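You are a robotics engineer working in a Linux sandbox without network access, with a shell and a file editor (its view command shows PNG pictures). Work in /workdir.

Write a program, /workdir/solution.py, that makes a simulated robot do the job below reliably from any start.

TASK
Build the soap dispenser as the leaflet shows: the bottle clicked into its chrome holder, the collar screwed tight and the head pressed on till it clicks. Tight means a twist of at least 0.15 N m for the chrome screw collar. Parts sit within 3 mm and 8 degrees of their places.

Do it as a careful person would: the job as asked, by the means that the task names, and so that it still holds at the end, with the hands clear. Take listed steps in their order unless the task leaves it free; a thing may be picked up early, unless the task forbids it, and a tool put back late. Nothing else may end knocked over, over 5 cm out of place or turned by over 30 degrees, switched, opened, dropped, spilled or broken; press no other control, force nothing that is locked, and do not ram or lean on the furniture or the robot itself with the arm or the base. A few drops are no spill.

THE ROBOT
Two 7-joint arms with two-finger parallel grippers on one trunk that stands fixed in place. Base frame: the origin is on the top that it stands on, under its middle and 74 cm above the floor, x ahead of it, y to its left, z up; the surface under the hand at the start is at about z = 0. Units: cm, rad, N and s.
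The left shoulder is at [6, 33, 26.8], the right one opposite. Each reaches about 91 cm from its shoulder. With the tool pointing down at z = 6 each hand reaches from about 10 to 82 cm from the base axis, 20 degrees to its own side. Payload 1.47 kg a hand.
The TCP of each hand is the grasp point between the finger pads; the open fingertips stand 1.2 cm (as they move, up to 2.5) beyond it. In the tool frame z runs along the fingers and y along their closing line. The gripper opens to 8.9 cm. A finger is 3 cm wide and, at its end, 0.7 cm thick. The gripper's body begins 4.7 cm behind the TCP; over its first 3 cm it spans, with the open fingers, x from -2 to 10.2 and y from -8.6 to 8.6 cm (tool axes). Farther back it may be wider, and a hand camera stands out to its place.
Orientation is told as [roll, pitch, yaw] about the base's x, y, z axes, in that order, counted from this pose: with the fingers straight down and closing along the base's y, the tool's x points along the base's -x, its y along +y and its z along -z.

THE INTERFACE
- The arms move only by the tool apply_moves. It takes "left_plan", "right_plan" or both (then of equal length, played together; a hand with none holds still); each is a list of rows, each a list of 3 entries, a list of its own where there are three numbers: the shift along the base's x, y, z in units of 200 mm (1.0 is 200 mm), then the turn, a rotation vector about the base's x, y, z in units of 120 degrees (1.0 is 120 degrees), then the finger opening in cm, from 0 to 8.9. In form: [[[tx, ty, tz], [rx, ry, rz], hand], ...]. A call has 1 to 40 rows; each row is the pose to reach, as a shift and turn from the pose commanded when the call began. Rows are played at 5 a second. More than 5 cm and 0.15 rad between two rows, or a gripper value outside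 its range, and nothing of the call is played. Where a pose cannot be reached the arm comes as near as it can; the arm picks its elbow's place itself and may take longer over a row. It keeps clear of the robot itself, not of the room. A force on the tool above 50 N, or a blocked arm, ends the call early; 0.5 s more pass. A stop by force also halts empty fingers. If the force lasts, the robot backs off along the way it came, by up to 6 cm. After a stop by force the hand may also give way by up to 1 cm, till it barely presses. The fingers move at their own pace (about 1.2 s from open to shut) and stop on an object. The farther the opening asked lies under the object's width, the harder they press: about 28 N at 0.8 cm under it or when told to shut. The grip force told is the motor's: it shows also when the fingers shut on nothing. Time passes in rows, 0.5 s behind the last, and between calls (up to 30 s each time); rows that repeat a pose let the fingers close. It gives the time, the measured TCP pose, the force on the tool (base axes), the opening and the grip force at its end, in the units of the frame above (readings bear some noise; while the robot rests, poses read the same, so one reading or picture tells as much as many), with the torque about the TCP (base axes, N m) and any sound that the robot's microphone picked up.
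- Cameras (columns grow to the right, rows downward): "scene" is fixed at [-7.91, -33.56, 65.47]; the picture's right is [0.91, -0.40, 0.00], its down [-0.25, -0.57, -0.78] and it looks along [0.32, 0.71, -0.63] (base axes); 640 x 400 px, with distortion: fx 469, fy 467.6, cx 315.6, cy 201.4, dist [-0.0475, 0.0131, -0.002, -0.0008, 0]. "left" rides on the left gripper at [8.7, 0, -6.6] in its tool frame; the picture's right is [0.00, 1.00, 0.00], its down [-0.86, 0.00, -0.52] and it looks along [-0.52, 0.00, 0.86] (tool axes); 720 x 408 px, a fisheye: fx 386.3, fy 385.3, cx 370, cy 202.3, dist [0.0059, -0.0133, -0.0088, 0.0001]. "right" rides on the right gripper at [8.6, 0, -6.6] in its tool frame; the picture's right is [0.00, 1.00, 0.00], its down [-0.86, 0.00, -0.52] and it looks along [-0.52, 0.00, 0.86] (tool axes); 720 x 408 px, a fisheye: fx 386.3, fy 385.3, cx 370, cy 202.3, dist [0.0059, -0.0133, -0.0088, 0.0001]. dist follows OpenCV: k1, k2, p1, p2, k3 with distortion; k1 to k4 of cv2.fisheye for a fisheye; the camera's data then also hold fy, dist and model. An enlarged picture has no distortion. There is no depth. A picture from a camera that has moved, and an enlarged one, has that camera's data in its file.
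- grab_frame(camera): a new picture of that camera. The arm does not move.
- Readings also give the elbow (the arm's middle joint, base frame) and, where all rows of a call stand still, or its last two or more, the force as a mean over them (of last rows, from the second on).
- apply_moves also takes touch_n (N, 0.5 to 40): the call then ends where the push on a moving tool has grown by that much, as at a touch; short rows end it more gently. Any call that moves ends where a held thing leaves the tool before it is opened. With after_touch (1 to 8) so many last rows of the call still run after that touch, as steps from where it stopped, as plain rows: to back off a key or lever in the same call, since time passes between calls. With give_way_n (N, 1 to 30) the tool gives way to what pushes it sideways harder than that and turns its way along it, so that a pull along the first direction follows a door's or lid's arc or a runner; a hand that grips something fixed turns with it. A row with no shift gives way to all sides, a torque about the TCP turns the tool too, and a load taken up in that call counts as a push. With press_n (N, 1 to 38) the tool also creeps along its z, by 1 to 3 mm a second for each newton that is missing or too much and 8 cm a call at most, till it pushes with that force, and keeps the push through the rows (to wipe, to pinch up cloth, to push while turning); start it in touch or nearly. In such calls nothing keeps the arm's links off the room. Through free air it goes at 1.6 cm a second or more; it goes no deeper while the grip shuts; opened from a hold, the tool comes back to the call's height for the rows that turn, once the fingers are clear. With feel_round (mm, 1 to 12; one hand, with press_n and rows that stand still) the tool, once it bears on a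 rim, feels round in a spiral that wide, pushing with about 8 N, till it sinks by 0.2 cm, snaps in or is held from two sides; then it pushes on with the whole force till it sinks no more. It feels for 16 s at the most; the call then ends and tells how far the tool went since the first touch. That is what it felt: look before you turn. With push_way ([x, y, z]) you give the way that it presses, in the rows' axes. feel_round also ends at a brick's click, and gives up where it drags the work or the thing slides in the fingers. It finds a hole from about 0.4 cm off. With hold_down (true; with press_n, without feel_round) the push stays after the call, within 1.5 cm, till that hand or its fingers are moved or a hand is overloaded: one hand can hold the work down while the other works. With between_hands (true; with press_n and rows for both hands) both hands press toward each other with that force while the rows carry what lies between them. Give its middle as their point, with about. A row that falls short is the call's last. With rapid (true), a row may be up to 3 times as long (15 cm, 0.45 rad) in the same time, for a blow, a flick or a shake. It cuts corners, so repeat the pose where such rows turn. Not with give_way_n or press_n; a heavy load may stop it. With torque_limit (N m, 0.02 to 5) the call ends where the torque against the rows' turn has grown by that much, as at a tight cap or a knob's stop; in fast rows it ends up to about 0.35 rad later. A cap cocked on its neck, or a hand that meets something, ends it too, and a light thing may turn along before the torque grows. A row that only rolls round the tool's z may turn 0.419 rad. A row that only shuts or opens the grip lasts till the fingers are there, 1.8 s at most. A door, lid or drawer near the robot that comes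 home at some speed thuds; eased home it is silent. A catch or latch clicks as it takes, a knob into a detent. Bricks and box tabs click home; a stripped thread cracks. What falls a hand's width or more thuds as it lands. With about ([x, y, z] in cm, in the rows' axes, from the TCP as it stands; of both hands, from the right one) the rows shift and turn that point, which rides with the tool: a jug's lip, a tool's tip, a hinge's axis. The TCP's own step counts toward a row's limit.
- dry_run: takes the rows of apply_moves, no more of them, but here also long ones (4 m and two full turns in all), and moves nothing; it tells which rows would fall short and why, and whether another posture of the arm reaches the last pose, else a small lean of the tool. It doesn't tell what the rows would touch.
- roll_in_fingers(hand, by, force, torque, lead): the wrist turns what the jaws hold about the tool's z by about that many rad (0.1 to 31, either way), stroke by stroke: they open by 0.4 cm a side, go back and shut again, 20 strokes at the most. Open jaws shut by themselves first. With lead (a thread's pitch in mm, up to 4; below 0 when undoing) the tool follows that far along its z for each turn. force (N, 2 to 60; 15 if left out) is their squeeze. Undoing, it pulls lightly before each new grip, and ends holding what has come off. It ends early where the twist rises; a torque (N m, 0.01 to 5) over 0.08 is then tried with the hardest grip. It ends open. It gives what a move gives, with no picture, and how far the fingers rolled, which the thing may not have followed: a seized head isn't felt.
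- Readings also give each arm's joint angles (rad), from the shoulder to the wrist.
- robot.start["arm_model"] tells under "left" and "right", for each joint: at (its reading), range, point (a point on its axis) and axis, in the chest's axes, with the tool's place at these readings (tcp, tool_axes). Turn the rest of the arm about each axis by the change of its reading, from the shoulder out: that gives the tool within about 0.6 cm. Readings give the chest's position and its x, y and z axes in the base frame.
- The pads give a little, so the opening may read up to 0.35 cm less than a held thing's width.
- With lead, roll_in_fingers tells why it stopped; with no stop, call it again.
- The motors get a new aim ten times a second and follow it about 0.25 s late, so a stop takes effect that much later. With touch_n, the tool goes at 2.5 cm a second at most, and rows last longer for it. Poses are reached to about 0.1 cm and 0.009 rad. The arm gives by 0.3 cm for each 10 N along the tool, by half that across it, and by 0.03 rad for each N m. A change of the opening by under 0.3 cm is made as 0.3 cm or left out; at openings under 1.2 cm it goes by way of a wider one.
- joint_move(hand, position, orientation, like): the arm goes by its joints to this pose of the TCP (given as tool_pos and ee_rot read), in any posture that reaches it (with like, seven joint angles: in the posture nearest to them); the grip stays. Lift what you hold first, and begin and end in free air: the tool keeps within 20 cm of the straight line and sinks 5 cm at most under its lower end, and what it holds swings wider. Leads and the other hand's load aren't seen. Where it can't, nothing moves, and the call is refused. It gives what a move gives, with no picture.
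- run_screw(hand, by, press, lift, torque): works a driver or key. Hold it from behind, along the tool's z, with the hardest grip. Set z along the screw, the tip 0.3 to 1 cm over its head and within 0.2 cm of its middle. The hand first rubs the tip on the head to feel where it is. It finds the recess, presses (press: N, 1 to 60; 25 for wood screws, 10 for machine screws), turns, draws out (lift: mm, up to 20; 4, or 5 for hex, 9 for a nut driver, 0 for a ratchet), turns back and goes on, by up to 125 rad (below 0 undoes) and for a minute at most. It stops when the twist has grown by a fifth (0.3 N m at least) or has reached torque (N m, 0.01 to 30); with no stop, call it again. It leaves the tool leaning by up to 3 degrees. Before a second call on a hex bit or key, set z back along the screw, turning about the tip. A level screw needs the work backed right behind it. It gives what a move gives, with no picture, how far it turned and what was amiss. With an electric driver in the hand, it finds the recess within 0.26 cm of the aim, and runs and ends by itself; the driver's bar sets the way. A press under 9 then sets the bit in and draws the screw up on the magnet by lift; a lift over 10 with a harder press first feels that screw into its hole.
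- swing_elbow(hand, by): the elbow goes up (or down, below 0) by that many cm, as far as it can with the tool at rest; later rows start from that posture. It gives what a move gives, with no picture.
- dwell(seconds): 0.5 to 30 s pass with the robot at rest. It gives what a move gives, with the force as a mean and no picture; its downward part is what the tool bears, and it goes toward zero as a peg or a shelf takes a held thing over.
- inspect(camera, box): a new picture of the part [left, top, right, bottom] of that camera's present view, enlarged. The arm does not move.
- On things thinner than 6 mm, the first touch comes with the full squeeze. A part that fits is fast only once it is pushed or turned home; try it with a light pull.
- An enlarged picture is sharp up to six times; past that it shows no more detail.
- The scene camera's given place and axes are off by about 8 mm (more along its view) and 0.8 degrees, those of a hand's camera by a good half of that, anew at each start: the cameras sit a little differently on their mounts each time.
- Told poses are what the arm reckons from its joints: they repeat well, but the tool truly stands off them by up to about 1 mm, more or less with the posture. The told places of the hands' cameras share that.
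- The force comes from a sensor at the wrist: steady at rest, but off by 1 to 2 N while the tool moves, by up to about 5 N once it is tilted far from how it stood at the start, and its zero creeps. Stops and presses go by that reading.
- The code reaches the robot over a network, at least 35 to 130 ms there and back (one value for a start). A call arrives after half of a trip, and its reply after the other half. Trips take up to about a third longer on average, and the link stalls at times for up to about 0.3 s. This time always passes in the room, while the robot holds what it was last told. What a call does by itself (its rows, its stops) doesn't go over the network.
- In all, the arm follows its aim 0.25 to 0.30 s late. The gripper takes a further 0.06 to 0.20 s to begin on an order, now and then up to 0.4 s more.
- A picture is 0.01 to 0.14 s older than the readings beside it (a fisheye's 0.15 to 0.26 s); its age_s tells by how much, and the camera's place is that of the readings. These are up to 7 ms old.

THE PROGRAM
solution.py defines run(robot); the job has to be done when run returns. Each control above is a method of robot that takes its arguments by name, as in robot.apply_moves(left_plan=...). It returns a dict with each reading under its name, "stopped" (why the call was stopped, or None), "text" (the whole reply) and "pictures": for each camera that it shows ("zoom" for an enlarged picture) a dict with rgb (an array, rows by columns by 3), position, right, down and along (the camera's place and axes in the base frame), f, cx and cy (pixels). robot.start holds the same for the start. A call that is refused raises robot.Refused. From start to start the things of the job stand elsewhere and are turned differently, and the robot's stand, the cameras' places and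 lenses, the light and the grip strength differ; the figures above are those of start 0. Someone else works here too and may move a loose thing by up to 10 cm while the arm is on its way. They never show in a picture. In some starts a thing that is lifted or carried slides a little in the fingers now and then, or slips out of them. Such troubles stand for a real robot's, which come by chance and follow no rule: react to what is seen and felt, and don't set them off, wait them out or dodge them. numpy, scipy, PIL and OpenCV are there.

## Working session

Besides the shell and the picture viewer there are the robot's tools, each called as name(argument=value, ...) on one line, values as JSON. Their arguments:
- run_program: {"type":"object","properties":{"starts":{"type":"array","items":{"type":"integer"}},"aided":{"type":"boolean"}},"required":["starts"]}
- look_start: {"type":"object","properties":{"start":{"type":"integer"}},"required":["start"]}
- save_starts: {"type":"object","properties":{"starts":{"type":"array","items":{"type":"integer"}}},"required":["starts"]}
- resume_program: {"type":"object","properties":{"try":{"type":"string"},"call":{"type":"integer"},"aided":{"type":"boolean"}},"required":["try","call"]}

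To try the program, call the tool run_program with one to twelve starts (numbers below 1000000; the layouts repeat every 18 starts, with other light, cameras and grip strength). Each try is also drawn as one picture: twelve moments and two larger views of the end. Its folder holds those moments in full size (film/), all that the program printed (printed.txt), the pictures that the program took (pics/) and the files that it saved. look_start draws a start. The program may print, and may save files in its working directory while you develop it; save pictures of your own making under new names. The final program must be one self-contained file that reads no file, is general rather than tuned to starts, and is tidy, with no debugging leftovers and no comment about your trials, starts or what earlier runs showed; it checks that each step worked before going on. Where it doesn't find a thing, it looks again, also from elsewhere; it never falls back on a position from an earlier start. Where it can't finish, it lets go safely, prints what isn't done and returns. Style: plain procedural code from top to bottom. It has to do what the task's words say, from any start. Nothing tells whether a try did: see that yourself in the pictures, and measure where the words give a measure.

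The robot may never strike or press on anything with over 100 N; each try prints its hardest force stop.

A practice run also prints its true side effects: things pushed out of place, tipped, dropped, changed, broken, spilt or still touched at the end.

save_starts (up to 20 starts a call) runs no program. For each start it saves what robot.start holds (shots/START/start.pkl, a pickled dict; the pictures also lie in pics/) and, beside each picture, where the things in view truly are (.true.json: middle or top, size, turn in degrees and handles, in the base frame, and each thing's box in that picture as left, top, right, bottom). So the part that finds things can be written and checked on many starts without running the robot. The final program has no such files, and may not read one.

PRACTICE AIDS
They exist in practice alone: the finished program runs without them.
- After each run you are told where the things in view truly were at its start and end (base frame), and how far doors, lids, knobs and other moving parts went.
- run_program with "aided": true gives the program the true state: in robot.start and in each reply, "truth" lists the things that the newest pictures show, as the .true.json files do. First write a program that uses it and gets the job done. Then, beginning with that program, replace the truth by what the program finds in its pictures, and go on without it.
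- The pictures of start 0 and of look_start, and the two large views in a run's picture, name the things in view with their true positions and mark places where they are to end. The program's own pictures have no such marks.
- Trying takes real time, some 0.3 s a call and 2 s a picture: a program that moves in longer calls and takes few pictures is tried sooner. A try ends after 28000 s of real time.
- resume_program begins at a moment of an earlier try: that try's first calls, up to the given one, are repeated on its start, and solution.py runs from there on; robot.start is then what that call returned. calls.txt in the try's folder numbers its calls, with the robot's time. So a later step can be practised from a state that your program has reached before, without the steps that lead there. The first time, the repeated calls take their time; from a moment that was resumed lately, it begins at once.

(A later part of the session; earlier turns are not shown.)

```bash
cd /workdir; cat dev/src/g_plan.py dev/src/h_handle.py
```

```text
# ---------------------------------------------------------------- choosing a grasp

# part -> the bands by which it may be gripped, the best first: low end, high end and width
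BANDS = {"bottle": [(0.5, 8.5, 5.8)], "seal": [(0.6, 0.9, 3.8)], "chamber": [(6.4, 10.6, 2.22), (2.5, 5.6, 0.53)],
         "ball": [(0.5, 0.6, 1.1)], "spring": [(0.1, 2.5, 1.58)], "piston": [(1.8, 5.75, 1.0)],
         "collar": [(0.0, 2.35, 4.55)], "head": [(2.52, 2.66, 3.12)]}

# part -> how far under its width the fingers are told to close
SQUEEZE = {"bottle": 0.8, "seal": 0.3, "chamber": 0.8, "ball": 0.5, "spring": 0.4, "piston": 0.8,
           "collar": 0.85, "head": 0.8}

# part -> the height up to which the fingers must leave it free, so that it can go in
FREE_END = {"bottle": 3.9, "seal": 0.3, "chamber": 6.2, "ball": 0.0, "spring": 0.85, "piston": 2.3,
            "collar": -0.5, "head": -1.0}

# part -> heights of its lowest point: where it first meets the dispenser, where it is let go, and at home
HEIGHTS = {"bottle": (3.9, 0.6, 0.52), "seal": (11.9, 11.8, 11.32), "chamber": (12.2, 6.2, 1.53),
           "ball": (12.7, 12.7, 8.15), "spring": (12.55, 11.85, 8.5), "piston": (12.55, 10.6, 10.6),
           "collar": (17.4, 11.0, 10.3), "head": (17.4, 16.9, 16.27)}


def equal_poses(name, pose):
    """All poses in which the part looks as it does in this one, in steps of 15 degrees."""
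    if name in ROUND:
        axis = UP if name == "ball" else pose[:3, 2] * (-1 if name == "spring" and pose[2, 2] < 0 else 1)
        level = unit(np.cross(axis, X) if abs(axis[2]) > 0.99 else np.cross(UP, axis))
        pose = frame(middle_of(name, pose) - axis * SHAPES[name]["height"] / 2, np.c_[np.cross(level, axis), level, axis])
    poses = pose @ yawed(np.arange(0, 360, {"head": 360, "bottle": 90}.get(name, 15)) * DEGREE)
    if name == "spring" and tilt(pose) > 1:
        poses = np.concatenate([poses, poses @ frame(2.6 * UP, FINGERS_DOWN)])
    return poses


def holds(name, band, axes, free):
    """Poses of the part between the pads that leave its lower end free, and how firm each is."""
    low, high, width = band
    tip = fingertip(width)
    spots = np.mgrid[-4:4.1:0.125, 0:1, tip - 3:tip + 3.5:0.1].reshape(3, -1).T
    poses = frame(spots - axes[:, 2] * (low + high) / 2, axes)
    x, _, z = put(poses, np.outer(np.linspace(low, high, 30), UP)).T
    inset = np.minimum(1.46 - abs(x), 1.87 - abs(z - tip + 2))
    firm = ((inset > 0.08).mean(0) * max(1, (high - low) / 2.6)).clip(0, 1) * (inset.max(0) / 0.3).clip(0, 1)
    good = (firm > 0.3) & (put(inverse(poses), np.array([[-1.5, 0, tip], [1.5, 0, tip]]))[..., 2].min(1) > free)
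    firm *= 0.75 + 0.25 * inset.max(0).clip(0, 1) - 0.05 * abs(x[inset.argmax(0), range(len(spots))])
    poses, firm = poses[good], firm[good]
    wider = SHAPES[name]["points"] @ axes.T
    wider = wider[abs(wider[:, 1]) > width / 2 + 0.05] * [1, 0, 1]
    x, _, z = (poses[:, None, :3, 3] + wider[spaced(wider, 0.15)]).T
    room = np.maximum(abs(x) - 1.5, z - tip).min(0, initial=0.3)
    firm = (firm + room) * (room > 0.12)
    order = np.argsort(-firm)[:np.count_nonzero(firm)]
    order = order[np.sort(spaced(poses[order, :3, 3] * [0.3, 0, 1], 0.009 * np.sqrt(len(order))))]
    return poses[order], firm[order]


def lean(poses):
    """How far the fingers point away from straight down."""
    return np.pi - tilt(poses)


def worth_of(gap):
    return 1.5 * np.clip(gap, 0, 0.35) + 0.1 * np.clip(gap, 0, 1.5) - 9 * (gap < 0.1)


def grasps(name, band, goals, free, balls):
    """Rows (merit, tool pose, part in the tool frame) of the grasps that have room and can serve a goal."""
    width, own = band[2], with_radius(SHAPES[name]["skin"], 0)
    starts, found = equal_poses(name, places[name]), []
    balls = balls[length(balls[:, :3] - places[name][:3, 3]) < 30]
    for pitch, spin in np.mgrid[-130:131:10, 0:360:15 if name == "head" else 360].reshape(2, -1).T * DEGREE:
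        axes = turn(-pitch * Y) @ FINGERS_DOWN @ turn(spin * UP)
        back = frame(axes=axes.T)
        here, there = (ends[(lean(ends @ back) < 1.6) & (abs((ends @ back)[:, 2, 1]) < 0.55)]
                       for ends in (starts, goals))
        poses, firm = holds(name, band, axes, free) if len(here) and len(there) else ((), ())
        if not len(poses):
            continue
        room = 2 * hand_gaps(inverse(poses), width + 1, own, -99)
        merit = firm + room.clip(0, 0.35) - 0.4 * lean(there @ back).min() ** 2 + 0.2 * min(pitch, 0)
        tools, merit = inverse(poses[room > 0.15]), merit[room > 0.15]
        for start in here:
            over_table = hand_gaps(start @ tools, width, own[:0])
            hope, best = merit + worth_of(over_table), (-3, 0)
            for k in np.argsort(-hope):
                if hope[k] > best[0] + 0.03:
                    gap = hand_gaps(start @ tools[k:k + 1], width + 1, balls)[0]
                    best = max(best, (min(hope[k], merit[k] + worth_of(gap)), k))
            if best[0] > -3:
                pose = start @ tools[best[1]]
                found.append((best[0] - 0.4 * lean(pose) ** 2, pose, inverse(tools[best[1]])))
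    return sorted(found, key=lambda row: -row[0])[:400]


def way_out(hand, name, opening, pose, posture, grasp, balls):
    """A clear straight shift away from a grasp, and the posture at its end; or None."""
    back, axis = -pose[:3, 2], (pose @ grasp)[:3, 2]
    out = unit((pose[:3, 3] - [6, 33 * SIDE[hand], 0]) * [1, 1, 0])
    near = balls[length(balls[:, :3] - pose[:3, 3]) < 20]
    for way in unit(np.array([UP, UP + back, back, UP + 0.5 * out, UP + X, UP + axis, 0.5 * UP + axis,
                              0.2 * UP + axis, UP - axis])):
        path = shifted(pose, np.outer([0, 0.5, 1, 1.5, 2, 3, 4, 5, 6, 7, 8], way))
        angles, reached = solve(hand, path, np.tile(posture, (len(path), 1)))
        if way[2] < 0.1 or not reached.all() or robot_gaps(hand, angles, opening, balls).min() < 0.06:
            continue
        gaps = np.array([(cdist(moved, near[:, :3]) - near[:, 3]).min(initial=9)
                         for moved in put(path @ grasp, SHAPES[name]["skin"])])
        if gaps[2:].min() > min(0.2, gaps[0] - 0.03 + 0.1 * (gaps[0] < 0.1)) and gaps[-1] > 0.6:
            return 8 * way, angles[-1]
    return None


def hover(name):
    """How far above the place where it is let go a part is brought first."""
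    return HEIGHTS[name][0] - HEIGHTS[name][1] + 4


def landing(hand, name, opening, grasp, goals, balls):
    """The handiest of the goals for a part that is held so: its cost, the tool's pose there and the posture above."""
    poses = goals @ inverse(grasp)
    above, strain = postures(hand, shifted(poses, hover(name) * UP))
    below, reached = solve(hand, poses, above)
    strain = np.where(reached, strain + 0.02 * length(above - joints(hand)), np.inf)
    best = np.inf, None, None
    for k in np.argsort(strain):
        if strain[k] < best[0]:
            gap = robot_gaps(hand, np.linspace(below[k], above[k], 3), opening, balls)
            cost = strain[k] + (0.4 - gap[0]).clip(0) + 0.4 * (2 - gap[2]).clip(0)
            if gap.min() > 0.08 and cost < best[0] and in_reach(hand, poses[k]):
                best = cost, poses[k], above[k]
    return best


def best_plan(name, width, rows, goals):
    """The best of these grasps by which either hand can bring the part to one of the goals, or None."""
    balls, opening = {hand: obstacles(hand, name) for hand in SIDE}, width + 1
    options, plans = [], []
    for hand in SIDE if rows else ():
        angles, strain = postures(hand, np.array([row[1] for row in rows]))
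        strain += 0.03 * length(angles - joints(hand))
        options += [(row[0] - 0.25 * s, hand, a, *row[1:]) for row, a, s in zip(rows, angles, strain) if s < np.inf]
    for merit, hand, posture, pose, grasp in sorted(options, key=lambda option: -option[0]):
        if robot_gaps(hand, posture[None], opening, balls[hand])[0] < 0.06:
            continue
        out = way_out(hand, name, opening, pose, posture, grasp, balls[hand])
        if out and in_reach(hand, pose) and in_reach(hand, shifted(pose, out[0])):
            cost = landing(hand, name, opening, grasp, goals, balls[hand])[0]
            if cost < np.inf:
                plans.append(dict(merit=merit - 0.25 * cost, hand=hand, width=width, pose=pose, grasp=grasp,
                                  way=out[0], posture=out[1]))
        if len(plans) == 3:
            break
    return max(plans, key=lambda plan: plan["merit"], default=None)


def plan_grasp(name, goals, free):
    """A plan to bring the part to one of the goals, or None. Firm grasps come first, then roomier ones."""
    for band in BANDS[name]:
        for margin in (0, 0.5):
            rows = grasps(name, band, goals, free, obstacles(None, name) + [0, 0, 0, margin])
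            plan = best_plan(name, band[2], rows, goals)
            if plan:
                return plan
    return None


def in_dispenser(height):
    """The pose of a part at that height over the holder, the head's nozzle toward the robot."""
    holder = places["holder"]
    return shifted(holder, height * UP) @ yawed(0 if holder[0, 1] > 0 else np.pi)


def free_places(name):
    """Poses of the part at rest on a few open stretches of the table, its top never toward the leaflet."""
    low, high = work_area(18)
    spots = np.mgrid[20:high[0]:2, low[1]:high[1]:2, 0:1].reshape(3, -1).T * 1.0
    balls = np.vstack([obstacles(None, name), with_radius(in_dispenser(15)[:3, 3], 3)])
    room = (cdist(spots[:, :2], balls[:, :2]) - balls[:, 3] - 0.5 * balls[:, 2].clip(0, 22)).min(1)
    spots = spots[np.argsort(0.03 * length(spots - places[name][:3, 3]) - room.clip(0, 10))]
    spots = [spots[0], spots[(length(spots - spots[0]) > 20).argmax()]]
    poses = yawed(np.arange(12) * np.pi / 6) @ resting(name, RESTS[name][0])
    if RESTS[name][0]:
        poses = np.concatenate([poses, poses @ yawed(np.pi)])
    return np.concatenate([shifted(poses[poses[:, 0, 2] < 0.3], spot + 0.05 * UP) for spot in spots])


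# ---------------------------------------------------------------- close looks

def size_of(name):
    return length(SHAPES[name]["points"] - SHAPES[name]["height"] / 2 * UP).max()


def look_past_hand(hand, point=None, half=0.0):
    """A picture in which all is marked that the hand and its load hide."""
    picture = cover_hand(look(hand, point, half))
    if held:
        cover(picture, put(inverse(mounts[hand]) @ held["pose"], SHAPES[held["name"]]["faces"]), 15)
    return picture


def is_clear(hand, path):
    """Whether the tool can follow these poses from where it is."""
    angles, reached = solve(hand, path, np.tile(joints(hand), (len(path), 1)))
    gaps = robot_gaps(hand, angles, state[hand + "_opening"], obstacles(hand), load_points())
    return reached.all() and gaps.min() > min(0.5, 0.9 * gaps[0]) and in_reach(hand, path[-1], True)


def close_pictures(hand, name):
    """Two pictures of a thing: from here, and after a level step to where the camera is most nearly over it."""
    pictures, middle = [look_past_hand(hand)], middle_of(name, places[name])
    steps = np.mgrid[-12:13:2, -12:13:2, 0:1].reshape(3, -1).T
    cameras = shifted(tool(hand), steps) @ mounts[hand]
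    merit = (matches(pictures[0], SHAPES[name], inverse(cameras) @ places[name], 1)[1]
             + 2 * unit(cameras[:, :3, 3] - middle)[:, 2] - 0.02 * abs(length(steps) - 6))
    for step in steps[np.argsort(-merit)[:40:2]]:
        if is_clear(hand, shifted(tool(hand), np.linspace(STILL, step, 6))):
            glide(hand, shifted(tool(hand), step))
            break
    pictures.append(look_past_hand(hand, middle, size_of(name) + 2))
    for other in set(places) - {name, held.get("name")}:
        cover_thing(pictures, other)
    return pictures


def find_near(name, pictures):
    """Seeks a loose part where it was last seen, then farther round, and notes its place."""
    spot, usual = middle_of(name, places[name]), max(USUAL_SCORE[name], 0.4)
    found = [polished(name, places[name], pictures, 0.3, 0.1)]
    for reach, needed in ((3.5, 0.8), (13, 0.6)):
        if name in taken or name not in ON_BOARD:
            found.append(best_guess(name, pictures, spot[:2] - reach, spot[:2] + reach, 1.5))
        score, pose = max(found, key=lambda guess: guess[0])
        if score > needed * usual:
            places[name] = pose
            return
    refute(name, "is not where it was seen")


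def refit_neighbours(name, pictures):
    for other in neighbours(name):
        places[other] = fit(other, places[other], pictures, [0.2, 0.2, 0, 0, 0, 0.04])


def neighbours(name):
    """The loose parts within 4 cm of this one, the nearest first."""
    points = {other: put(places[other], SHAPES[other]["skin"]) for other in loose_parts()}
    gaps = {other: cdist(points[other], points[name]).min() for other in points if other != name}
    return [other for other in sorted(gaps, key=gaps.get) if gaps[other] < 4]


def loose_parts():
    return [name for name in PARTS if name in places and name not in built]


def refute(name, why):
    refuted.append((name, middle_of(name, places[name])))
    lose(name, why)


def lose(name, why):
    """Forgets the part's place, so that it is sought anew."""
    held.clear()
    taken.add(name)
    del places[name]
    raise RuntimeError(f"the {name} {why}")


# ---------------------------------------------------------------- taking and setting down

def glide(hand, pose, step=2.0, **options):
    """A straight move that nothing should stop."""
    stopped = move(hand, pose, step, **options)
    if stopped and not held and "left the tool" in stopped:
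        stopped = move(hand, pose, step, **options)
    feel_load()
    if stopped:
        raise RuntimeError(stopped)


def feel_load():
    """Notices when the held part is no longer in the fingers."""
    if held and (state[held["hand"] + "_gripper_force"] < 4 or state[held["hand"] + "_opening"] < held["width"] - 0.4):
        lose(held["name"], "has slipped out of the fingers")


def back_off():
    """Returns a hand that is among the things to where it came from."""
    if state["way back"]:
        hand, pose = state["way back"]
        state["way back"] = None
        glide(hand, pose, 1.0)


def park_both():
    back_off()
    for hand in SIDE:
        park(hand)


def nearest_to(pose, poses):
    return poses[abs(poses - pose)[:, :3, :3].sum((1, 2)).argmin()]


def close_in(name, plan):
    """Goes to the planned grasp by way of a close look; tells whether the part lies as the plan has it."""
    hand, opening = plan["hand"], plan["width"] + 1
    grip(hand, opening)
    travel(hand, shifted(plan["pose"], plan["way"]), plan["posture"])
    pictures = close_pictures(hand, name)
    find_near(name, pictures)
    refit_neighbours(name, pictures)
    pose = nearest_to(plan["pose"], equal_poses(name, places[name]) @ inverse(plan["grasp"]))
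    change, path = abs(pose - plan["pose"]), shifted(pose, np.linspace(STILL, plan["way"], 12))
    if change[:3, 3].max() > 1.5 or change[:3, :3].max() > 0.2 or hand_gaps(path, opening, obstacles(hand, name)).min() < 0.04:
        return False
    state["way back"] = hand, path[-1]
    glide(hand, path[-1])
    for k in (3, 1, 0):
        if move(hand, path[k], 0.4, touch_n=5) and move(hand, path[k], 0.1, touch_n=4):
            break
    if length((tool(hand) - pose)[:3, 3]) > 0.3:
        raise RuntimeError(f"the hand met something on its way to the {name}")
    picture = look_past_hand(hand, middle_of(name, places[name]), size_of(name) + 1)
    return likeness(name, places[name][None], [picture], 0.15)[0] > 0.3 * USUAL_SCORE[name]


def pick_up(name, goals, free):
    """Lifts the part in a grasp that serves one of the goals; tells whether there is such a grasp."""
    for _ in range(4):
        park_both()
        plan = plan_grasp(name, goals, free)
        if not plan:
            return False
        if close_in(name, plan):
            break
    else:
        raise RuntimeError(f"the {name} does not lie as it seemed to")
    hand, width = plan["hand"], plan["width"]
    pose = nearest_to(plan["grasp"], inverse(tool(hand)) @ equal_poses(name, places[name]))
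    grip(hand, max(width - SQUEEZE[name], 0.2))
    if abs(state[hand + "_opening"] - width + 0.05) > 0.25 or state[hand + "_gripper_force"] < 4:
        grip(hand, width + 1.0)
        refute(name, "is not between the fingers")
    held.update(hand=hand, name=name, width=width, pose=shifted(pose, -middle_of(name, pose) * Y), goals=goals)
    taken.add(name)
    note_load()
    if move(hand, shifted(tool(hand), plan["way"] / 2), 0.4, touch_n=10):
        feel_load()
        let_go()
        raise RuntimeError(f"the {name} is caught on something")
    back_off()
    return True


def load_picture():
    hand, name = held["hand"], held["name"]
    return cover_hand(look(hand, middle_of(name, tool(hand) @ held["pose"]), size_of(name) + 1.5))


def note_load():
    """Notes how the part lies in the fingers, and as the shape "load" those of its edges that show there."""
    hand, name = held["hand"], held["name"]
    picture = load_picture()
    pose = fit(name, tool(hand) @ held["pose"], [picture], [0.05, 0.05, 0.01, 0, 0, 0.02], 0.12)
    held["pose"], pose = inverse(tool(hand)) @ pose, to_camera(picture) @ pose
    points, normal, offset, weight = edge_offsets(picture, SHAPES[name], pose, 0.15)
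    points[:, :2] += unit(normal) * (offset / length(normal) * points[:, 2] / picture["f"])[:, None]
    plain = weight >= min(0.6, np.median(weight))
    points, tangents = put(inverse(pose), points[plain]), unit(normal[plain] @ [Y, -X]) @ pose[:3, :3]
    rays = points - inverse(pose)[:3, 3]
    SHAPES["load"] = dict(SHAPES[name], faces=np.zeros((0, 4, 3)), normals=np.zeros((0, 3)), points=points,
                          tangents=tangents, one=-rays, other=rays, sharp=True, sketches={})


def measure_load():
    """Finds how the part lies in the fingers now: it may have slid or swung between the pads."""
    name, before, axes = held["name"], held["pose"], tool(held["hand"])
    pictures, stiffness = [load_picture()], 50 if name in ("bottle", "ball") else 10

    def rate(tries, slack):
        slide = length(middle_of(name, tries) - middle_of(name, before))
        swing = length((tries - before)[:, :3, 2])
        return likeness("load", axes @ tries, pictures, slack) - 0.1 * np.sqrt(slide + stiffness * swing)

    changes = np.mgrid[-1.5:1.55:0.1, 0:1, -0.8:1.55:0.1, 0:1, -0.35:0.36:0.05, 0:1].reshape(6, -1).T
    tries = nudged(before, changes, SHAPES[name]["height"] / 2)
    spread = [0.1, 0.03, 0.1, 0, 0.1 / stiffness, 0]
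    tries = np.array([before] + [inverse(axes) @ fit("load", axes @ pose, pictures, spread, 0.08, axes)
                                 for pose in tries[np.argsort(-rate(tries, 0.08))[:16:2]]])
    held["pose"] = tries[rate(tries, 0.025).argmax()]


def carry():
    """Brings the held part over the handiest of its goals, and gives that goal."""
    hand, name = held["hand"], held["name"]
    measure_load()
    _, pose, posture = landing(hand, name, held["width"] + 1, held["pose"], held["goals"], obstacles(hand))
    if pose is None:
        raise RuntimeError(f"the {name} cannot be brought to its place as it is held")
    travel(hand, shifted(pose, hover(name) * UP), posture)
    state["way back"] = hand, tool(hand)
    return pose @ held["pose"]


def let_go():
    hand, width = held["hand"], held["width"]
    places[held["name"]] = tool(hand) @ held["pose"]
    held.clear()
    grip(hand, width + 0.5)
    grip(hand, width + 1)


def set_down():
    """Puts the held part on an open stretch of the table."""
    hand = held["hand"]
    held["goals"] = free_places(held["name"])
    goal = carry()
    measure_load()
    pose = goal @ inverse(held["pose"])
    glide(hand, shifted(pose, 3 * UP))
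    move(hand, shifted(pose, -0.1 * UP), 0.15, touch_n=3)
    feel_load()
    let_go()
    back_off()


def set_aside(name):
    """Moves a part to an open stretch of the table; tells whether a hand could get at it."""
    goals = free_places(name)
    if not pick_up(name, goals, 0.2 if tilt(goals[0]) < 1 else -9):
        return False
    set_down()
    return True


def blocks_holder(name):
    points = put(inverse(places["holder"]) @ places[name], SHAPES[name]["skin"])
    return abs(points[:, :2]).max(1).min() < 3.2


def fetch(name):
    """Takes up the part so that it can go in. What hinders that, or the part itself, is put elsewhere first."""
    goals = equal_poses(name, in_dispenser(HEIGHTS[name][1]))
    for _ in range(8):
        blocking = [other for other in loose_parts() if other != name and not built and blocks_holder(other)]
        wanted = blocking[0] if blocking else name
        if set_aside(wanted) if blocking else pick_up(name, goals, FREE_END[name]):
            if held:
                return
        elif state["studied"] != wanted:
            study(wanted)
        else:
            state["studied"] = None
            if not any(set_aside(other) for other in [wanted] + neighbours(wanted)):
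                break
    raise RuntimeError(f"no hand can get at the {name}")


def study(name):
    """Takes a nearer look at a loose part."""
    spot, state["studied"] = middle_of(name, places[name]), name
    hand = with_either_hand(spot, lambda hand: view_from(hand, spot, 28, (0, 0.3, 0.6)))
    pictures = close_pictures(hand, name)
    find_near(name, pictures)
    refit_neighbours(name, pictures)


def with_either_hand(spot, action):
    """Does the action with the hand that has the spot in easier reach, or else the other; gives the hand."""
    first, second = sorted(SIDE, key=lambda hand: abs(length(spot[:2] - [6, 33 * SIDE[hand]]) - 38))
    try:
        action(first)
        return first
    except RuntimeError:
        action(second)
        return second
```

```bash
cd /workdir; cat dev/src/i_steps.py; cat dev/tail.py; cat dev/lab.py; cat tools/lg.sh; cat tools/res.py
```

```text
# ---------------------------------------------------------------- putting a part in

# part -> the thing that it is aimed at, the hardest push on it in the fingers, and how much too high it may be let go
ENTRIES = {"bottle": ("holder", 8, 1.5), "seal": ("holder", 3, 0.3), "chamber": ("seal", 4, 0.3),
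           "ball": ("chamber", 3, 0.3), "spring": ("chamber", 3, 0.3), "piston": ("chamber", 20, 0.3),
           "collar": ("chamber", 4, 0.3), "head": ("piston", 3, 0.0)}


def height_of(hand):
    return tool(hand)[2, 3]


def tips_at(hand):
    return height_of(hand) - fingertip(openings[hand])


def press(hand, force, depth, done=bool):
    """Pushes down step by step till done(), or up to that force or depth, then eases off.

    The arm yields sideways under the load. Each step makes up for that, so that nothing is levered,
    and gives way only to a clear push from the side, as that of a chamfer.
    """
    start, zero = tool(hand)[:3, 3], state[hand + "_force"] * LEVEL
    sent = gone = aside = STILL
    for _ in range(60):
        push = state[hand + "_force"] - zero
        if done() or push[2] > force or gone[2] < -depth:
            break
        aside = aside + unit(push * LEVEL) * np.clip(0.04 * (length(push[:2]) - 0.8 - 0.08 * push[2]), 0, 0.1)
        step = (aside + 0.015 * push - gone).clip(-0.15, 0.15) * LEVEL - min(0.2, force / 40) * UP
        if play(hand, step, STILL, 1):
            return
        sent, gone = sent + step, tool(hand)[:3, 3] - start
    play(hand, gone - sent, STILL, 5)


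def aim(hand, name):
    """The point on the table under the top of a built-in thing, as this hand sees it from where it is."""
    pictures = close_pictures(hand, name)
    lean_by = 0.03 * (name == "piston")
    spread = [0.2, 0.2, 0.05, lean_by, lean_by, 0.01 * (name == "holder")]
    pose = climb(lambda tries, slack: likeness(name, tries, pictures, slack), places[name], spread, 0.25)
    pose = fit(name, pose, pictures, spread, 0.1)
    if likeness(name, pose[None], pictures, 0.08)[0] > 0.1:
        places[name] = pose
    return put(places[name], SHAPES[name]["height"] * UP[None])[0] * [1, 1, 0]


def lower(goal):
    """Lowers the held part to its goal, feeling round wherever it is stopped; tells whether it got there.

    The head sinks only a little on the rod before it is pressed, so its rim is set on the rod first, to compare.
    """
    hand, name = held["hand"], held["name"]
    pose, (_, force, leeway) = goal @ inverse(held["pose"]), ENTRIES[name]
    enough = pose[2, 3] + leeway
    offsets = [0.1 * np.sqrt(k) * turn((2.4 * k + state["t"]) * UP) @ X for k in range(8 if force < 10 else 3)]
    if name == "head":
        offsets.insert(0, 0.65 * unit(pose[:3, 1] * LEVEL))
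    for gap in (1.5, 0.5):
        move(hand, shifted(pose, offsets[0] + (HEIGHTS[name][0] - HEIGHTS[name][1] + gap) * UP), 0.4, touch_n=4)
    for k, offset in enumerate(offsets):
        if k:
            move(hand, shifted(tool(hand), 0.6 * UP))
            move(hand, shifted(pose, offset + (height_of(hand) - 0.2 - pose[2, 3]) * UP), touch_n=4)
        move(hand, shifted(pose, offset), 0.1, touch_n=2.5)
        if height_of(hand) > enough:
            press(hand, force, height_of(hand) - enough)
        feel_load()
        if name == "head" and k == 0:
            enough = height_of(hand) - 0.09
        elif height_of(hand) < enough + 0.01:
            return True
    return False


def put_in(name):
    """Brings the held part into the dispenser and lets it go there."""
    hand, goal = held["hand"], carry()
    above = tool(hand)
    for _ in range(4):
        spot = aim(hand, ENTRIES[name][0])
        goal = nearest_to(goal, equal_poses(name, in_dispenser(0)))
        goal[:3, 3] = spot + HEIGHTS[name][1] * UP
        glide(hand, above)
        measure_load()
        above = shifted(goal @ inverse(held["pose"]), hover(name) * UP)
        state["way back"] = hand, above
        if lower(goal):
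            let_go()
            if name == "chamber":
                grip(hand, 4.6)
            back_off()
            return
        glide(hand, shifted(tool(hand), (above[2, 3] - height_of(hand)) * UP), 0.5)
    raise RuntimeError(f"the {name} does not go in")


# ---------------------------------------------------------------- making each part fast

def stand_over(height, opening):
    """Brings a hand, fingers down, to 4 cm over that height of the dispenser; gives the hand."""
    poses = in_dispenser(height + 6.5) @ yawed(np.arange(24) * np.pi / 12) @ frame(axes=FINGERS_DOWN)

    def go(hand):
        park(other_than(hand))
        grip(hand, opening)
        go_to_any(hand, poses)
        state["way back"] = hand, tool(hand)

    return with_either_hand(poses[0, :3, 3], go)


def see_on_dispenser(hand, name):
    """Finds the part about where it was let go, and notes its place."""
    pictures = close_pictures(hand, name)
    spread = [0.15, 0.15, 0.3, 0.03, 0.03, 0.05]
    height = SHAPES[name]["height"] / 2
    pose = climb(lambda tries, slack: likeness(name, tries, pictures, slack), places[name], spread, 0.3, height)
    places[name] = fit(name, pose, pictures, spread, 0.1)
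    if likeness(name, places[name][None], pictures, 0.08)[0] < 0.3 * USUAL_SCORE[name]:
        state["placed"] = False
        lose(name, "is not on the dispenser")


def come_down(hand, spot, height):
    """Sets the tool straight over a spot and lowers it till the fingertips are at that height."""
    pose = tool(hand)
    pose[:3, :3] = turn(np.cross(pose[:3, 2], -UP)) @ pose[:3, :3]
    pose[:2, 3] = spot[:2]
    glide(hand, pose)
    state["way back"] = hand, pose
    for gap in (1.0, 0.4, 0):
        move(hand, shifted(pose, (height + gap + fingertip(openings[hand]) - pose[2, 3]) * UP), 0.5, touch_n=4)


def press_on(hand, spot, height, force, done=bool):
    """Presses the fingertips on what stands at about that height; gives the height that it has afterwards."""
    come_down(hand, spot, height + 0.4)
    move(hand, shifted(tool(hand), -1.2 * UP), 0.1, touch_n=3)
    press(hand, force, 1.6, done)
    top = tips_at(hand)
    back_off()
    return top


def clicks():
    """How many of the snap fits hold, by what has been heard."""
    return state["sounds"].count("snap") - state["sounds"].count("pop")


def click_bottle():
    hand = stand_over(12, 2.6)
    see_on_dispenser(hand, "bottle")
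    top = press_on(hand, places["holder"][:3, 3], 12.2, 40, clicks)
    return clicks() > 0 and abs(top - 11.9) < 0.3


def seat_seal():
    hand = stand_over(12.7, 2.0)
    see_on_dispenser(hand, "seal")
    return abs(press_on(hand, places["seal"][:3, 3], 12.8, 40, lambda: tips_at(hand) < 12.25) - 12.15) < 0.25


def seat_chamber():
    places["chamber"] = in_dispenser(HEIGHTS["chamber"][2])
    hand = stand_over(16, 2.0)
    see_on_dispenser(hand, "chamber")
    return abs(press_on(hand, places["seal"][:3, 3], 12.6, 10) - 12.45) < 0.25


def see_in_bore(name):
    spot = in_dispenser(12.5)[:3, 3]
    hand = with_either_hand(spot, lambda hand: (grip(hand, 8.9), view_from(hand, spot, 19)))
    picture = look(hand, spot, 2)
    return True


def seat_piston():
    hand = stand_over(17.4, 0.0)
    see_on_dispenser(hand, "piston")
    return abs(places["piston"][2, 3] - HEIGHTS["piston"][2]) < 0.3


def roll(hand, angle, **options):
    return play(hand, STILL, angle * UP, 1 + int(abs(angle) / (0.2 if options else 0.35)), **options)


def screw_collar():
    """Turns the collar on, stroke by stroke, till it takes well over the twist that counts as tight."""
    hand = stand_over(17.4, 5.6)
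    see_on_dispenser(hand, "collar")
    come_down(hand, middle_of("collar", places["collar"]), 11.5)
    middle = tool(hand)
    rolled = middle @ yawed(np.linspace(0, -1.5, 7))
    back = max(k for k in range(7) if k == 0 or is_clear(hand, rolled[:k + 1]))
    on = max(k for k in range(7) if k == 0 or is_clear(hand, middle @ yawed(np.linspace(0, 0.25 * k, k + 1))))
    stroke, twist = 0.25 * (back + on), 0.0
    for _ in range(int(25 / max(stroke, 0.5))):
        start = rolled[back].copy()
        roll(hand, turn_vector((middle @ inverse(tool(hand)))[:3, :3])[2] + 0.25 * back)
        move(hand, start)
        zero = state[hand + "_moment"][2]
        grip(hand, 3.7)
        if roll(hand, -stroke, press_n=4, give_way_n=1, torque_limit=0.1):
            for _ in range(14):
                roll(hand, -0.02)
                twist = state[hand + "_moment"][2] - zero
                if twist > 0.25:
                    break
        grip(hand, 5.6)
        if twist > 0.25:
            break
    roll(hand, turn_vector((middle @ inverse(tool(hand)))[:3, :3])[2])
    back_off()
    places["collar"] = in_dispenser(HEIGHTS["collar"][2])
    see_on_dispenser(hand, "collar")
    if not clicks():
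        grip(hand, 2.6)
        press_on(hand, places["collar"][:3, 3], 13, 40, clicks)
    return twist > 0.25 and places["collar"][2, 3] < HEIGHTS["collar"][2] + 0.3


def click_head():
    hand = stand_over(20, 0.0)
    see_on_dispenser(hand, "head")
    top = put(places["head"], SHAPES["head"]["height"] * UP[None])[0]
    if tilt(places["head"]) > 0.2 or length((top - places["holder"][:3, 3])[:2]) > 0.8:
        return False
    top = press_on(hand, top, top[2], 40, lambda: clicks() > 1 and tips_at(hand) < 19.3)
    return clicks() > 1 and abs(top - 19.07) < 0.25


FINISH = {"bottle": click_bottle, "seal": seat_seal, "chamber": seat_chamber, "ball": lambda: see_in_bore("ball"),
          "spring": lambda: see_in_bore("spring"), "piston": seat_piston, "collar": screw_collar, "head": click_head}


def build_in(name):
    if not state["placed"]:
        if name not in places:
            survey()
        if name not in places:
            raise RuntimeError(f"the {name} is not in sight")
        fetch(name)
        put_in(name)
        state["placed"] = True
    done = FINISH[name]()
    state["placed"] = False
    if not done:
        raise RuntimeError(f"the {name} is not home")
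    places[name] = in_dispenser(HEIGHTS[name][2])
    built.append(name)


# ---------------------------------------------------------------- the job

def begin(robot):
    state.update(robot.start, robot=robot, lenses=robot.start["pictures"], sounds=[], bags=np.zeros((0, 4)),
                 room=np.array([[-50, -60], [75, 70]]), placed=False, studied=None)
    state["way back"] = None
    state["parked"] = {hand: postures(hand, parking(hand)[None])[0][0] for hand in SIDE}
    places["stand"] = EYE
    for hand in SIDE:
        mounts[hand], openings[hand] = CAMERA_MOUNT, 8.9


def raise_hands():
    for hand in SIDE:
        move(hand, shifted(tool(hand), max(0, 42 - height_of(hand)) * UP), touch_n=15)
    for hand in sorted(SIDE, key=lambda hand: -SIDE[hand] * tool(hand)[1, 3]):
        park(hand)


def tidy_up():
    """After a mishap: draws the hand back and puts down what it still holds."""
    feel_load()
    back_off()
    if held:
        set_down()


def run(robot):
    begin(robot)
    for _ in range(6):
        try:
            tidy_up()
            if "holder" not in places:
                raise_hands()
            for name in PARTS[len(built):]:
                build_in(name)
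            park_both()
            print("The dispenser is built.")
            return
        except (RuntimeError, robot.Refused) as trouble:
            print("Trying again:", trouble)
    print("Not done:", ", ".join(PARTS[len(built):]))


# ---- development logging
import pickle, sys, time, traceback
np.set_printoptions(precision=2, suppress=True, linewidth=250)
_log = open("log.txt", "w")
_d = dict(n=0, shots=[], truth={}, t0=time.time())
def say(*a):
    print(f"[{_d['n']}]", *a, file=_log, flush=True)
def _who():
    return [f.name for f in traceback.extract_stack() if f.filename.endswith("solution.py") and not f.name.startswith(("_", "<"))]
def _centre(name, pose):
    p = SHAPES[name]["points"]
    return put(pose, ((p.max(0) + p.min(0)) / 2)[None])[0]
def _vs(name, pose):
    t = _d["truth"].get(name)
    s = f"{name} at {_centre(name, pose)} tilt {np.degrees(tilt(pose)):.1f}"
    return s + (f" | TRUE {t['centre']} tilt {t['tilt']} yaw {t['yaw']} (call {t['n']}) err {_centre(name, pose) - t['centre']}" if t else "")
class _Robot:
    def __init__(self, robot):
        self.r, self.start, self.Refused = robot, robot.start, robot.Refused
    def __getattr__(self, control):
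        def _f(**k):
            _d["n"] += 1
            try:
                r = getattr(self.r, control)(**k)
            except self.Refused as e:
                say("  REFUSED", control, str(e)[:200]); raise
            if control == "dry_run":
                if "every row is in reach" not in r["text"]: say("  . dry", r["text"][:260].replace("\n", " "))
                return r
            for t in r.get("truth") or ():
                nm = t["name"].split()[-1]; old = _d["truth"].get(nm)
                if old and nm in PARTS + ("board",) and nm not in taken and length(np.subtract(old["centre"], t["centre"])) > 0.25:
                    say("MOVED", nm, old["centre"], "->", t["centre"], "since call", old["n"])
                _d["truth"][nm] = dict(t, n=_d["n"])
            if control != "inspect":
                h = k.get("hand") or ("left" if "left_plan" in k else "right")
                opts = {a: b for a, b in k.items() if a in ("touch_n", "press_n", "torque_limit")}
                say("  .", "/".join(_who()[-4:-1]), h[0], r[h + "_tool_pos"], "F", r[h + "_force"], "Mz", r[h + "_moment"][2], "o", r[h + "_opening"],
                    r[h + "_gripper_force"], opts or "", (r["stopped"] or "")[:75].replace("the force on the tool changed by as much", "TOUCH"), "HEARD " + r["heard"] if r.get("heard") else "")
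            return r
        return _f
def _wrap(name, after):
    f = globals()[name]
    def _g(*a, **k):
        t = time.process_time()
        r = f(*a, **k)
        s = after(r, *a)
        if s: say(name, s, f"({time.process_time() - t:.0f}s)")
        return r
    globals()[name] = _g
def _shot(p, hand, *a):
    _d["shots"].append(dict(n=_d["n"], who=_who(), png=cv2.imencode(".jpg", p["rgb"], [cv2.IMWRITE_JPEG_QUALITY, 98, cv2.IMWRITE_JPEG_SAMPLING_FACTOR, cv2.IMWRITE_JPEG_SAMPLING_FACTOR_444])[1], f=p["f"], cx=float(p["centre"][0] + .5), cy=float(p["centre"][1] + .5), hand=hand,
                            tool=p["tool"], opening=p["opening"], places=dict(places), held=dict(held), mounts=dict(mounts), built=list(built), truth=dict(_d["truth"]),
                            taken=set(taken), openings=dict(openings), load=SHAPES.get("load"), refuted=list(refuted), state={k: (list(v) if k == "sounds" else v) for k, v in state.items() if k not in ("robot", "pictures", "lenses", "text")}))
_wrap("look", _shot)
_wrap("fit_mount", lambda r, h, p: f"{h} {r:.2f}")
_wrap("survey", lambda r: "".join("\n      " + _vs(n, places[n]) for n in places if n != "stand") + f"\n      bags {len(state['bags'])}")
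_wrap("plan_grasp", lambda p, n, g, f: f"{n} goalz {g[0, 2, 3]:.1f} " + (f"{p['hand']} pitch {np.degrees(np.arctan2(p['grasp'][0, 2], -p['grasp'][2, 2])):.0f} width {p['width']} merit {p['merit']:.2f} at {p['pose'][:3, 3]} way {p['way']}" if p else "NONE"))
_wrap("find_near", lambda r, n, P: f"score {likeness(n, places[n][None], P, 0.08)[0]:.2f} " + _vs(n, places[n]))
_wrap("close_in", lambda r, n, p: f"{n} {r} last score {_d.get('last')}")
_wrap("likeness", lambda r, *a: _d.update(last=r[:2].round(2)))
_wrap("measure_load", lambda r: f"scores {_d.get('last')} in tool {middle_of(held['name'], held['pose'])} " + _vs(held["name"], tool(held["hand"]) @ held["pose"]))
_wrap("note_load", lambda r: f"in tool {middle_of(held['name'], held['pose'])} " + _vs(held["name"], tool(held["hand"]) @ held["pose"]))
_wrap("aim", lambda r, h, n: f"score {_d.get('last')} spot {r} " + _vs(n, places[n]))
_wrap("see_on_dispenser", lambda r, h, n: f"score {_d.get('last')} " + _vs(n, places[n]))
_wrap("lower", lambda r, g: f"{held['name']} {r} bottom {(tool(held['hand']) @ held['pose'])[:3, 3]}")
_wrap("press_on", lambda r, *a: f"top {r:.2f} sounds {state['sounds']}")
_wrap("build_in", lambda r, n: f"===== {n} DONE t={state['t']} real={time.time() - _d['t0']:.0f} sounds {state['sounds']}")
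_run, _print = run, print
def print(*a, **k):
    if "file" not in k: say("PRINT", *a)
    _print(*a, **k)
def run(robot):
    try:
        _run(_Robot(robot))
    except BaseException:
        say(traceback.format_exc()); raise
    finally:
        say("END cpu", round(time.process_time()), "real", round(time.time() - _d["t0"]))
        pickle.dump(_d["shots"], open("shots.pkl", "wb"))
import glob,pickle,time,sys,os,json
for f in sorted(glob.glob('/workdir/dev/src/*.py')): exec(compile(open(f).read(),f,'exec'))
np.set_printoptions(precision=3,suppress=True,linewidth=200)
M0=frame([8.65,0,-6.62],turn([-0.4252,-0.4252,1.5277]))
def topic(s):
    h=s['hand'];st=s['state']
    p=prepared(s,h,frame(st[h+'_tool_pos'],Rotation.from_euler('xyz',st[h+'_ee_rot']).as_matrix()@FINGERS_DOWN),st[h+'_opening']);p['tag']=s['tag'];return p
def draw(pic,items,size=400,crop=True,pad=.6):
    U=[]
    for shape,T in items:
        P=edge_offsets(pic,shape,to_camera(pic)@T,.1)[0];U.append(pixels(pic,P))
    uv=np.vstack(U)
    c,r=((uv.max(0)+uv.min(0))/2,(uv.max(0)-uv.min(0)).max()*pad) if crop and len(uv) else (np.array([360,360]),360)
    k=size/2/r
    im=cv2.warpAffine(pic['rgb'][:,:,::-1],np.array([[k,0,size/2-k*c[0]],[0,k,size/2-k*c[1]]]),(size,size),flags=cv2.INTER_CUBIC)
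    for p in (uv-c)*k+size/2: cv2.circle(im,tuple(np.round(p*16).astype(int)),8,(0,0,255),-1,cv2.LINE_AA,4)
    return im
def tile(ims,cols,out='/workdir/pics/m.png'):
    ims=list(ims)+[np.zeros_like(ims[0])]*(-len(ims)%cols)
    cv2.imwrite(out,np.vstack([np.hstack(ims[i:i+cols]) for i in range(0,len(ims),cols)]))
def layout(n):
    d=glob.glob(f'/workdir/runs/02[89]_start{n}')[0];S=pickle.load(open(d+'/shots.pkl','rb'));T={}
    for s in S:
        for t in s['state']['truth']: T[t['name'].split()[-1]+('L' if 'bag' in t['name'] and t['centre'][1]>0 else '')]=t
    return S,T,pickle.load(open(d+'/start.pkl','rb'))
def fingercal(pics):
    h=pics[0]['hand'];sh=[finger_shape(p['opening']) for p in pics]
    f=lambda x:[(p,s,inverse(nudged(M0,x))) for p,s in zip(pics,sh)]
    x=adjust(f,[.5]*3+[.01]*3,[1.2,1.2,.9,.9,.6,.6,.4,.4,.3,.2,.2,.1,.1,.05,.05,.03,.03]);mounts[h]=nudged(M0,x)
    q=[]
    for p,s,T in f(x):
        o,w=edge_offsets(p,s,T,.06)[2:];q.append(np.mean(w*(abs(o)<.55)))
    return x,np.array(q)
def truecal(P,T):
    h=P[0]['hand'];F=[P[1]]+P[-2:];fit_mount(h,F);m=mounts[h];items=[]
    for nm in ('seal','collar'):
        T0=frame([*T[nm]['centre'][:2],0])
        for p in P[:3]:
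            p=dict(p,depth=p['depth'].copy());cover_hand(p)
            if matches(p,SHAPES[nm],to_camera(p)@T0[None],.2)[1][0]>.95:
                T1=climb(lambda a,b:likeness(nm,a,[p],b),T0,[.3,.3,0,0,0,0],.5)
                T1=fit(nm,T1,[p],[1,1,0,0,0,0]);c=to_camera(p);a,b=(c@T1)[:3,3],(c@T0)[:3,3];items.append(np.cross(unit(a),unit(b)))
    if not items: return 0
    w=m[:3,:3]@(np.mean(items,0)*[1,1,0])*1.25
    piv=frame([1,0,1.5]);m=piv@frame(axes=turn(w))@inverse(piv)@m
    mounts[h]=m
    return len(items)
def load(n,cal='true'):
    S,T,st=layout(n)
    for t in st['truth']:
        if 'leaflet' in t['name']: T['leaflet']=t
    P=[topic(s) for s in S if s['tag']=='survey']
    if cal=='true': mounts.update(pickle.load(open('/workdir/dev/mounts.pkl','rb'))[n])
    else:
        for h in SIDE:
            Q=[s for s in S if s['hand']==h and s['tag']!='wide'];fit_mount(h,[topic(s) for s in [Q[1]]+Q[-2:]])
    for p in P: cover_hand(p)
    return P,T,st
def err(nm,pose,T):
    if nm not in T: return pose[:2,3].round(1)
    sh=SHAPES[nm]['points'];c=put(pose,((sh.max(0)+sh.min(0))/2)[None])[0]
    return round(float(length(c-T[nm]['centre'])),2)
def scene(n,upto=None):
    st=pickle.load(open(glob.glob(f'/workdir/runs/02[89]_start{n}')[0]+'/start.pkl','rb'));state.update(st)
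    pl,state['bags'],state['room']=pickle.load(open(f'/workdir/dev/pl/{n}.pkl','rb'));places.clear();places.update(pl)
    state['parked']={h:postures(h,parking(h)[None])[0][0] for h in SIDE}
    for h in SIDE: state[h+'_joint angles']=state['parked'][h]
    for nm in PARTS[:PARTS.index(upto)] if upto else (): places[nm]=in_dispenser(HEIGHTS[nm][2])
def topmap(n=None,size=480,extra=()):
    im=np.full((size,size,3),255,np.uint8);c=places['holder'][:2,3];k=size/76
    uv=lambda P:np.c_[size/2-(P[:,1]-c[1])*k,size/2-(P[:,0]-c[0])*k].astype(int)
    col=dict(holder=(0,0,0),bottle=(200,200,0),seal=(255,0,0),chamber=(0,0,255),ball=(0,0,0),spring=(255,0,255),piston=(0,160,0),collar=(120,120,120),head=(0,140,255),board=(100,170,220),leaflet=(200,200,200),stand=(90,60,60))
    for nm in sorted(places,key=lambda a:a in PARTS):
        for p in uv(put(places[nm],SHAPES[nm]['skin'])): cv2.circle(im,tuple(p.tolist()),0,col[nm],-1)
    for p in uv(state['bags']): cv2.circle(im,tuple(p.tolist()),3,(0,80,160),-1)
    for P in extra:
        for p in uv(P): cv2.circle(im,tuple(p.tolist()),1,(0,200,0),-1)
    cv2.putText(im,str(n),(5,20),0,.7,(0,0,0),2);cv2.rectangle(im,(0,0),(size-1,size-1),(0,0,0));return im
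_runs={}
def shots(run):
    if run not in _runs:
        if len(_runs)>3: _runs.clear()
        _runs[run]=pickle.load(open(f'/workdir/runs/{run}/shots.pkl','rb'))
    return _runs[run]
def restore(s):
    for g,k in ((places,'places'),(held,'held'),(mounts,'mounts'),(state,'state'),(taken,'taken'),(openings,'openings')): g.clear();g.update(s[k])
    built[:]=s['built']
def pic_of(s):
    return prepared(dict(rgb=cv2.imdecode(s['png'],1),f=s['f'],cx=s['cx'],cy=s['cy']),s['hand'],s['tool'],s['opening'])
def shot(run,n):
    s=[s for s in shots(run) if s['n']<=n][-1];restore(s);return s,pic_of(s)
def close2(run,n,name):
    S=[s for s in shots(run) if s['n']<=n][-2:];restore(S[-1]);P=[]
    for s in S:
        p=cover_hand(pic_of(s))
        if held: cover(p, put(inverse(mounts[s['hand']]) @ held["pose"], SHAPES[held["name"]]["faces"]), 15)
        P.append(p)
    for other in set(places)-{name,held.get('name')}: cover_thing(P,other)
    return S[-1],P
def true_lying(name,t,deg,P):
    p=shifted(yawed(np.arange(360)*DEGREE)@resting(name,deg),np.array(t['centre'])*LEVEL);return p[likeness(name,p,P,.2).argmax()]
# lg.sh run [from to] : summary lines, or all lines in a call range
f=$(ls -d /workdir/runs/*$1 | tail -1)/log.txt
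if [ -z "$3" ]; then grep -v '\]   \.' $f | grep -v '^      ' | awk -F'[][]' -v a=${2:-0} '$2>=a' | sed -E 's/ at \[[^]]*\] tilt/ tilt/; s/ \(call [0-9]+\)//; s/ \([0-9]s\)//; s/  +/ /g' | cut -c1-190
else awk -F'[][]' -v a=$2 -v b=$3 '$2>=a && $2<=b' $f | sed -E 's/\/play//; s/  +/ /g; s/stopped in row ([0-9]+) \([a-z]+ hand\)/@\1/' | cut -c1-${4:-170}; fi
# res.py RUN CALL [codefile]: solution.py that restores the knowledge of that moment, runs the code, then (unless it returns True) the job
import sys,pickle,base64,zlib,subprocess,textwrap
run,n=sys.argv[1],int(sys.argv[2])
s=[s for s in pickle.load(open(f'/workdir/runs/{run}/shots.pkl','rb')) if s['n']<=n][-1];s=dict(s);s.pop('png',None)
print('state of call',s['n'],s['who'],s['built'],s['held'].get('name'))
subprocess.run(['bash','/workdir/dev/build.sh'])
code=open(sys.argv[3]).read() if len(sys.argv)>3 else 'pass'
open('/workdir/solution.py','a').write(f'''
import base64, zlib
_begin = begin
def _first():
{textwrap.indent(code,"    ")}
class _Stop(BaseException): pass
def begin(robot):
    s = pickle.loads(zlib.decompress(base64.b64decode("{base64.b64encode(zlib.compress(pickle.dumps(s))).decode()}")))
    now = dict(robot.start)
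    robot.start = dict(s["state"], pictures={{h: dict(f=386.3, cx=370, cy=202.3) for h in SIDE}})
    _begin(robot)
    state.update(s["state"]); state.update(now)
    for g, k in ((places, "places"), (held, "held"), (mounts, "mounts"), (taken, "taken"), (openings, "openings")): g.update(s[k])
    built[:] = s["built"]; _d.update(n={n}, truth=s["truth"])
    if s.get("load"): SHAPES["load"] = s["load"]
    if _first(): raise _Stop()
_run2 = run
def run(robot):
    try: _run2(robot)
    except _Stop: pass
''')
```

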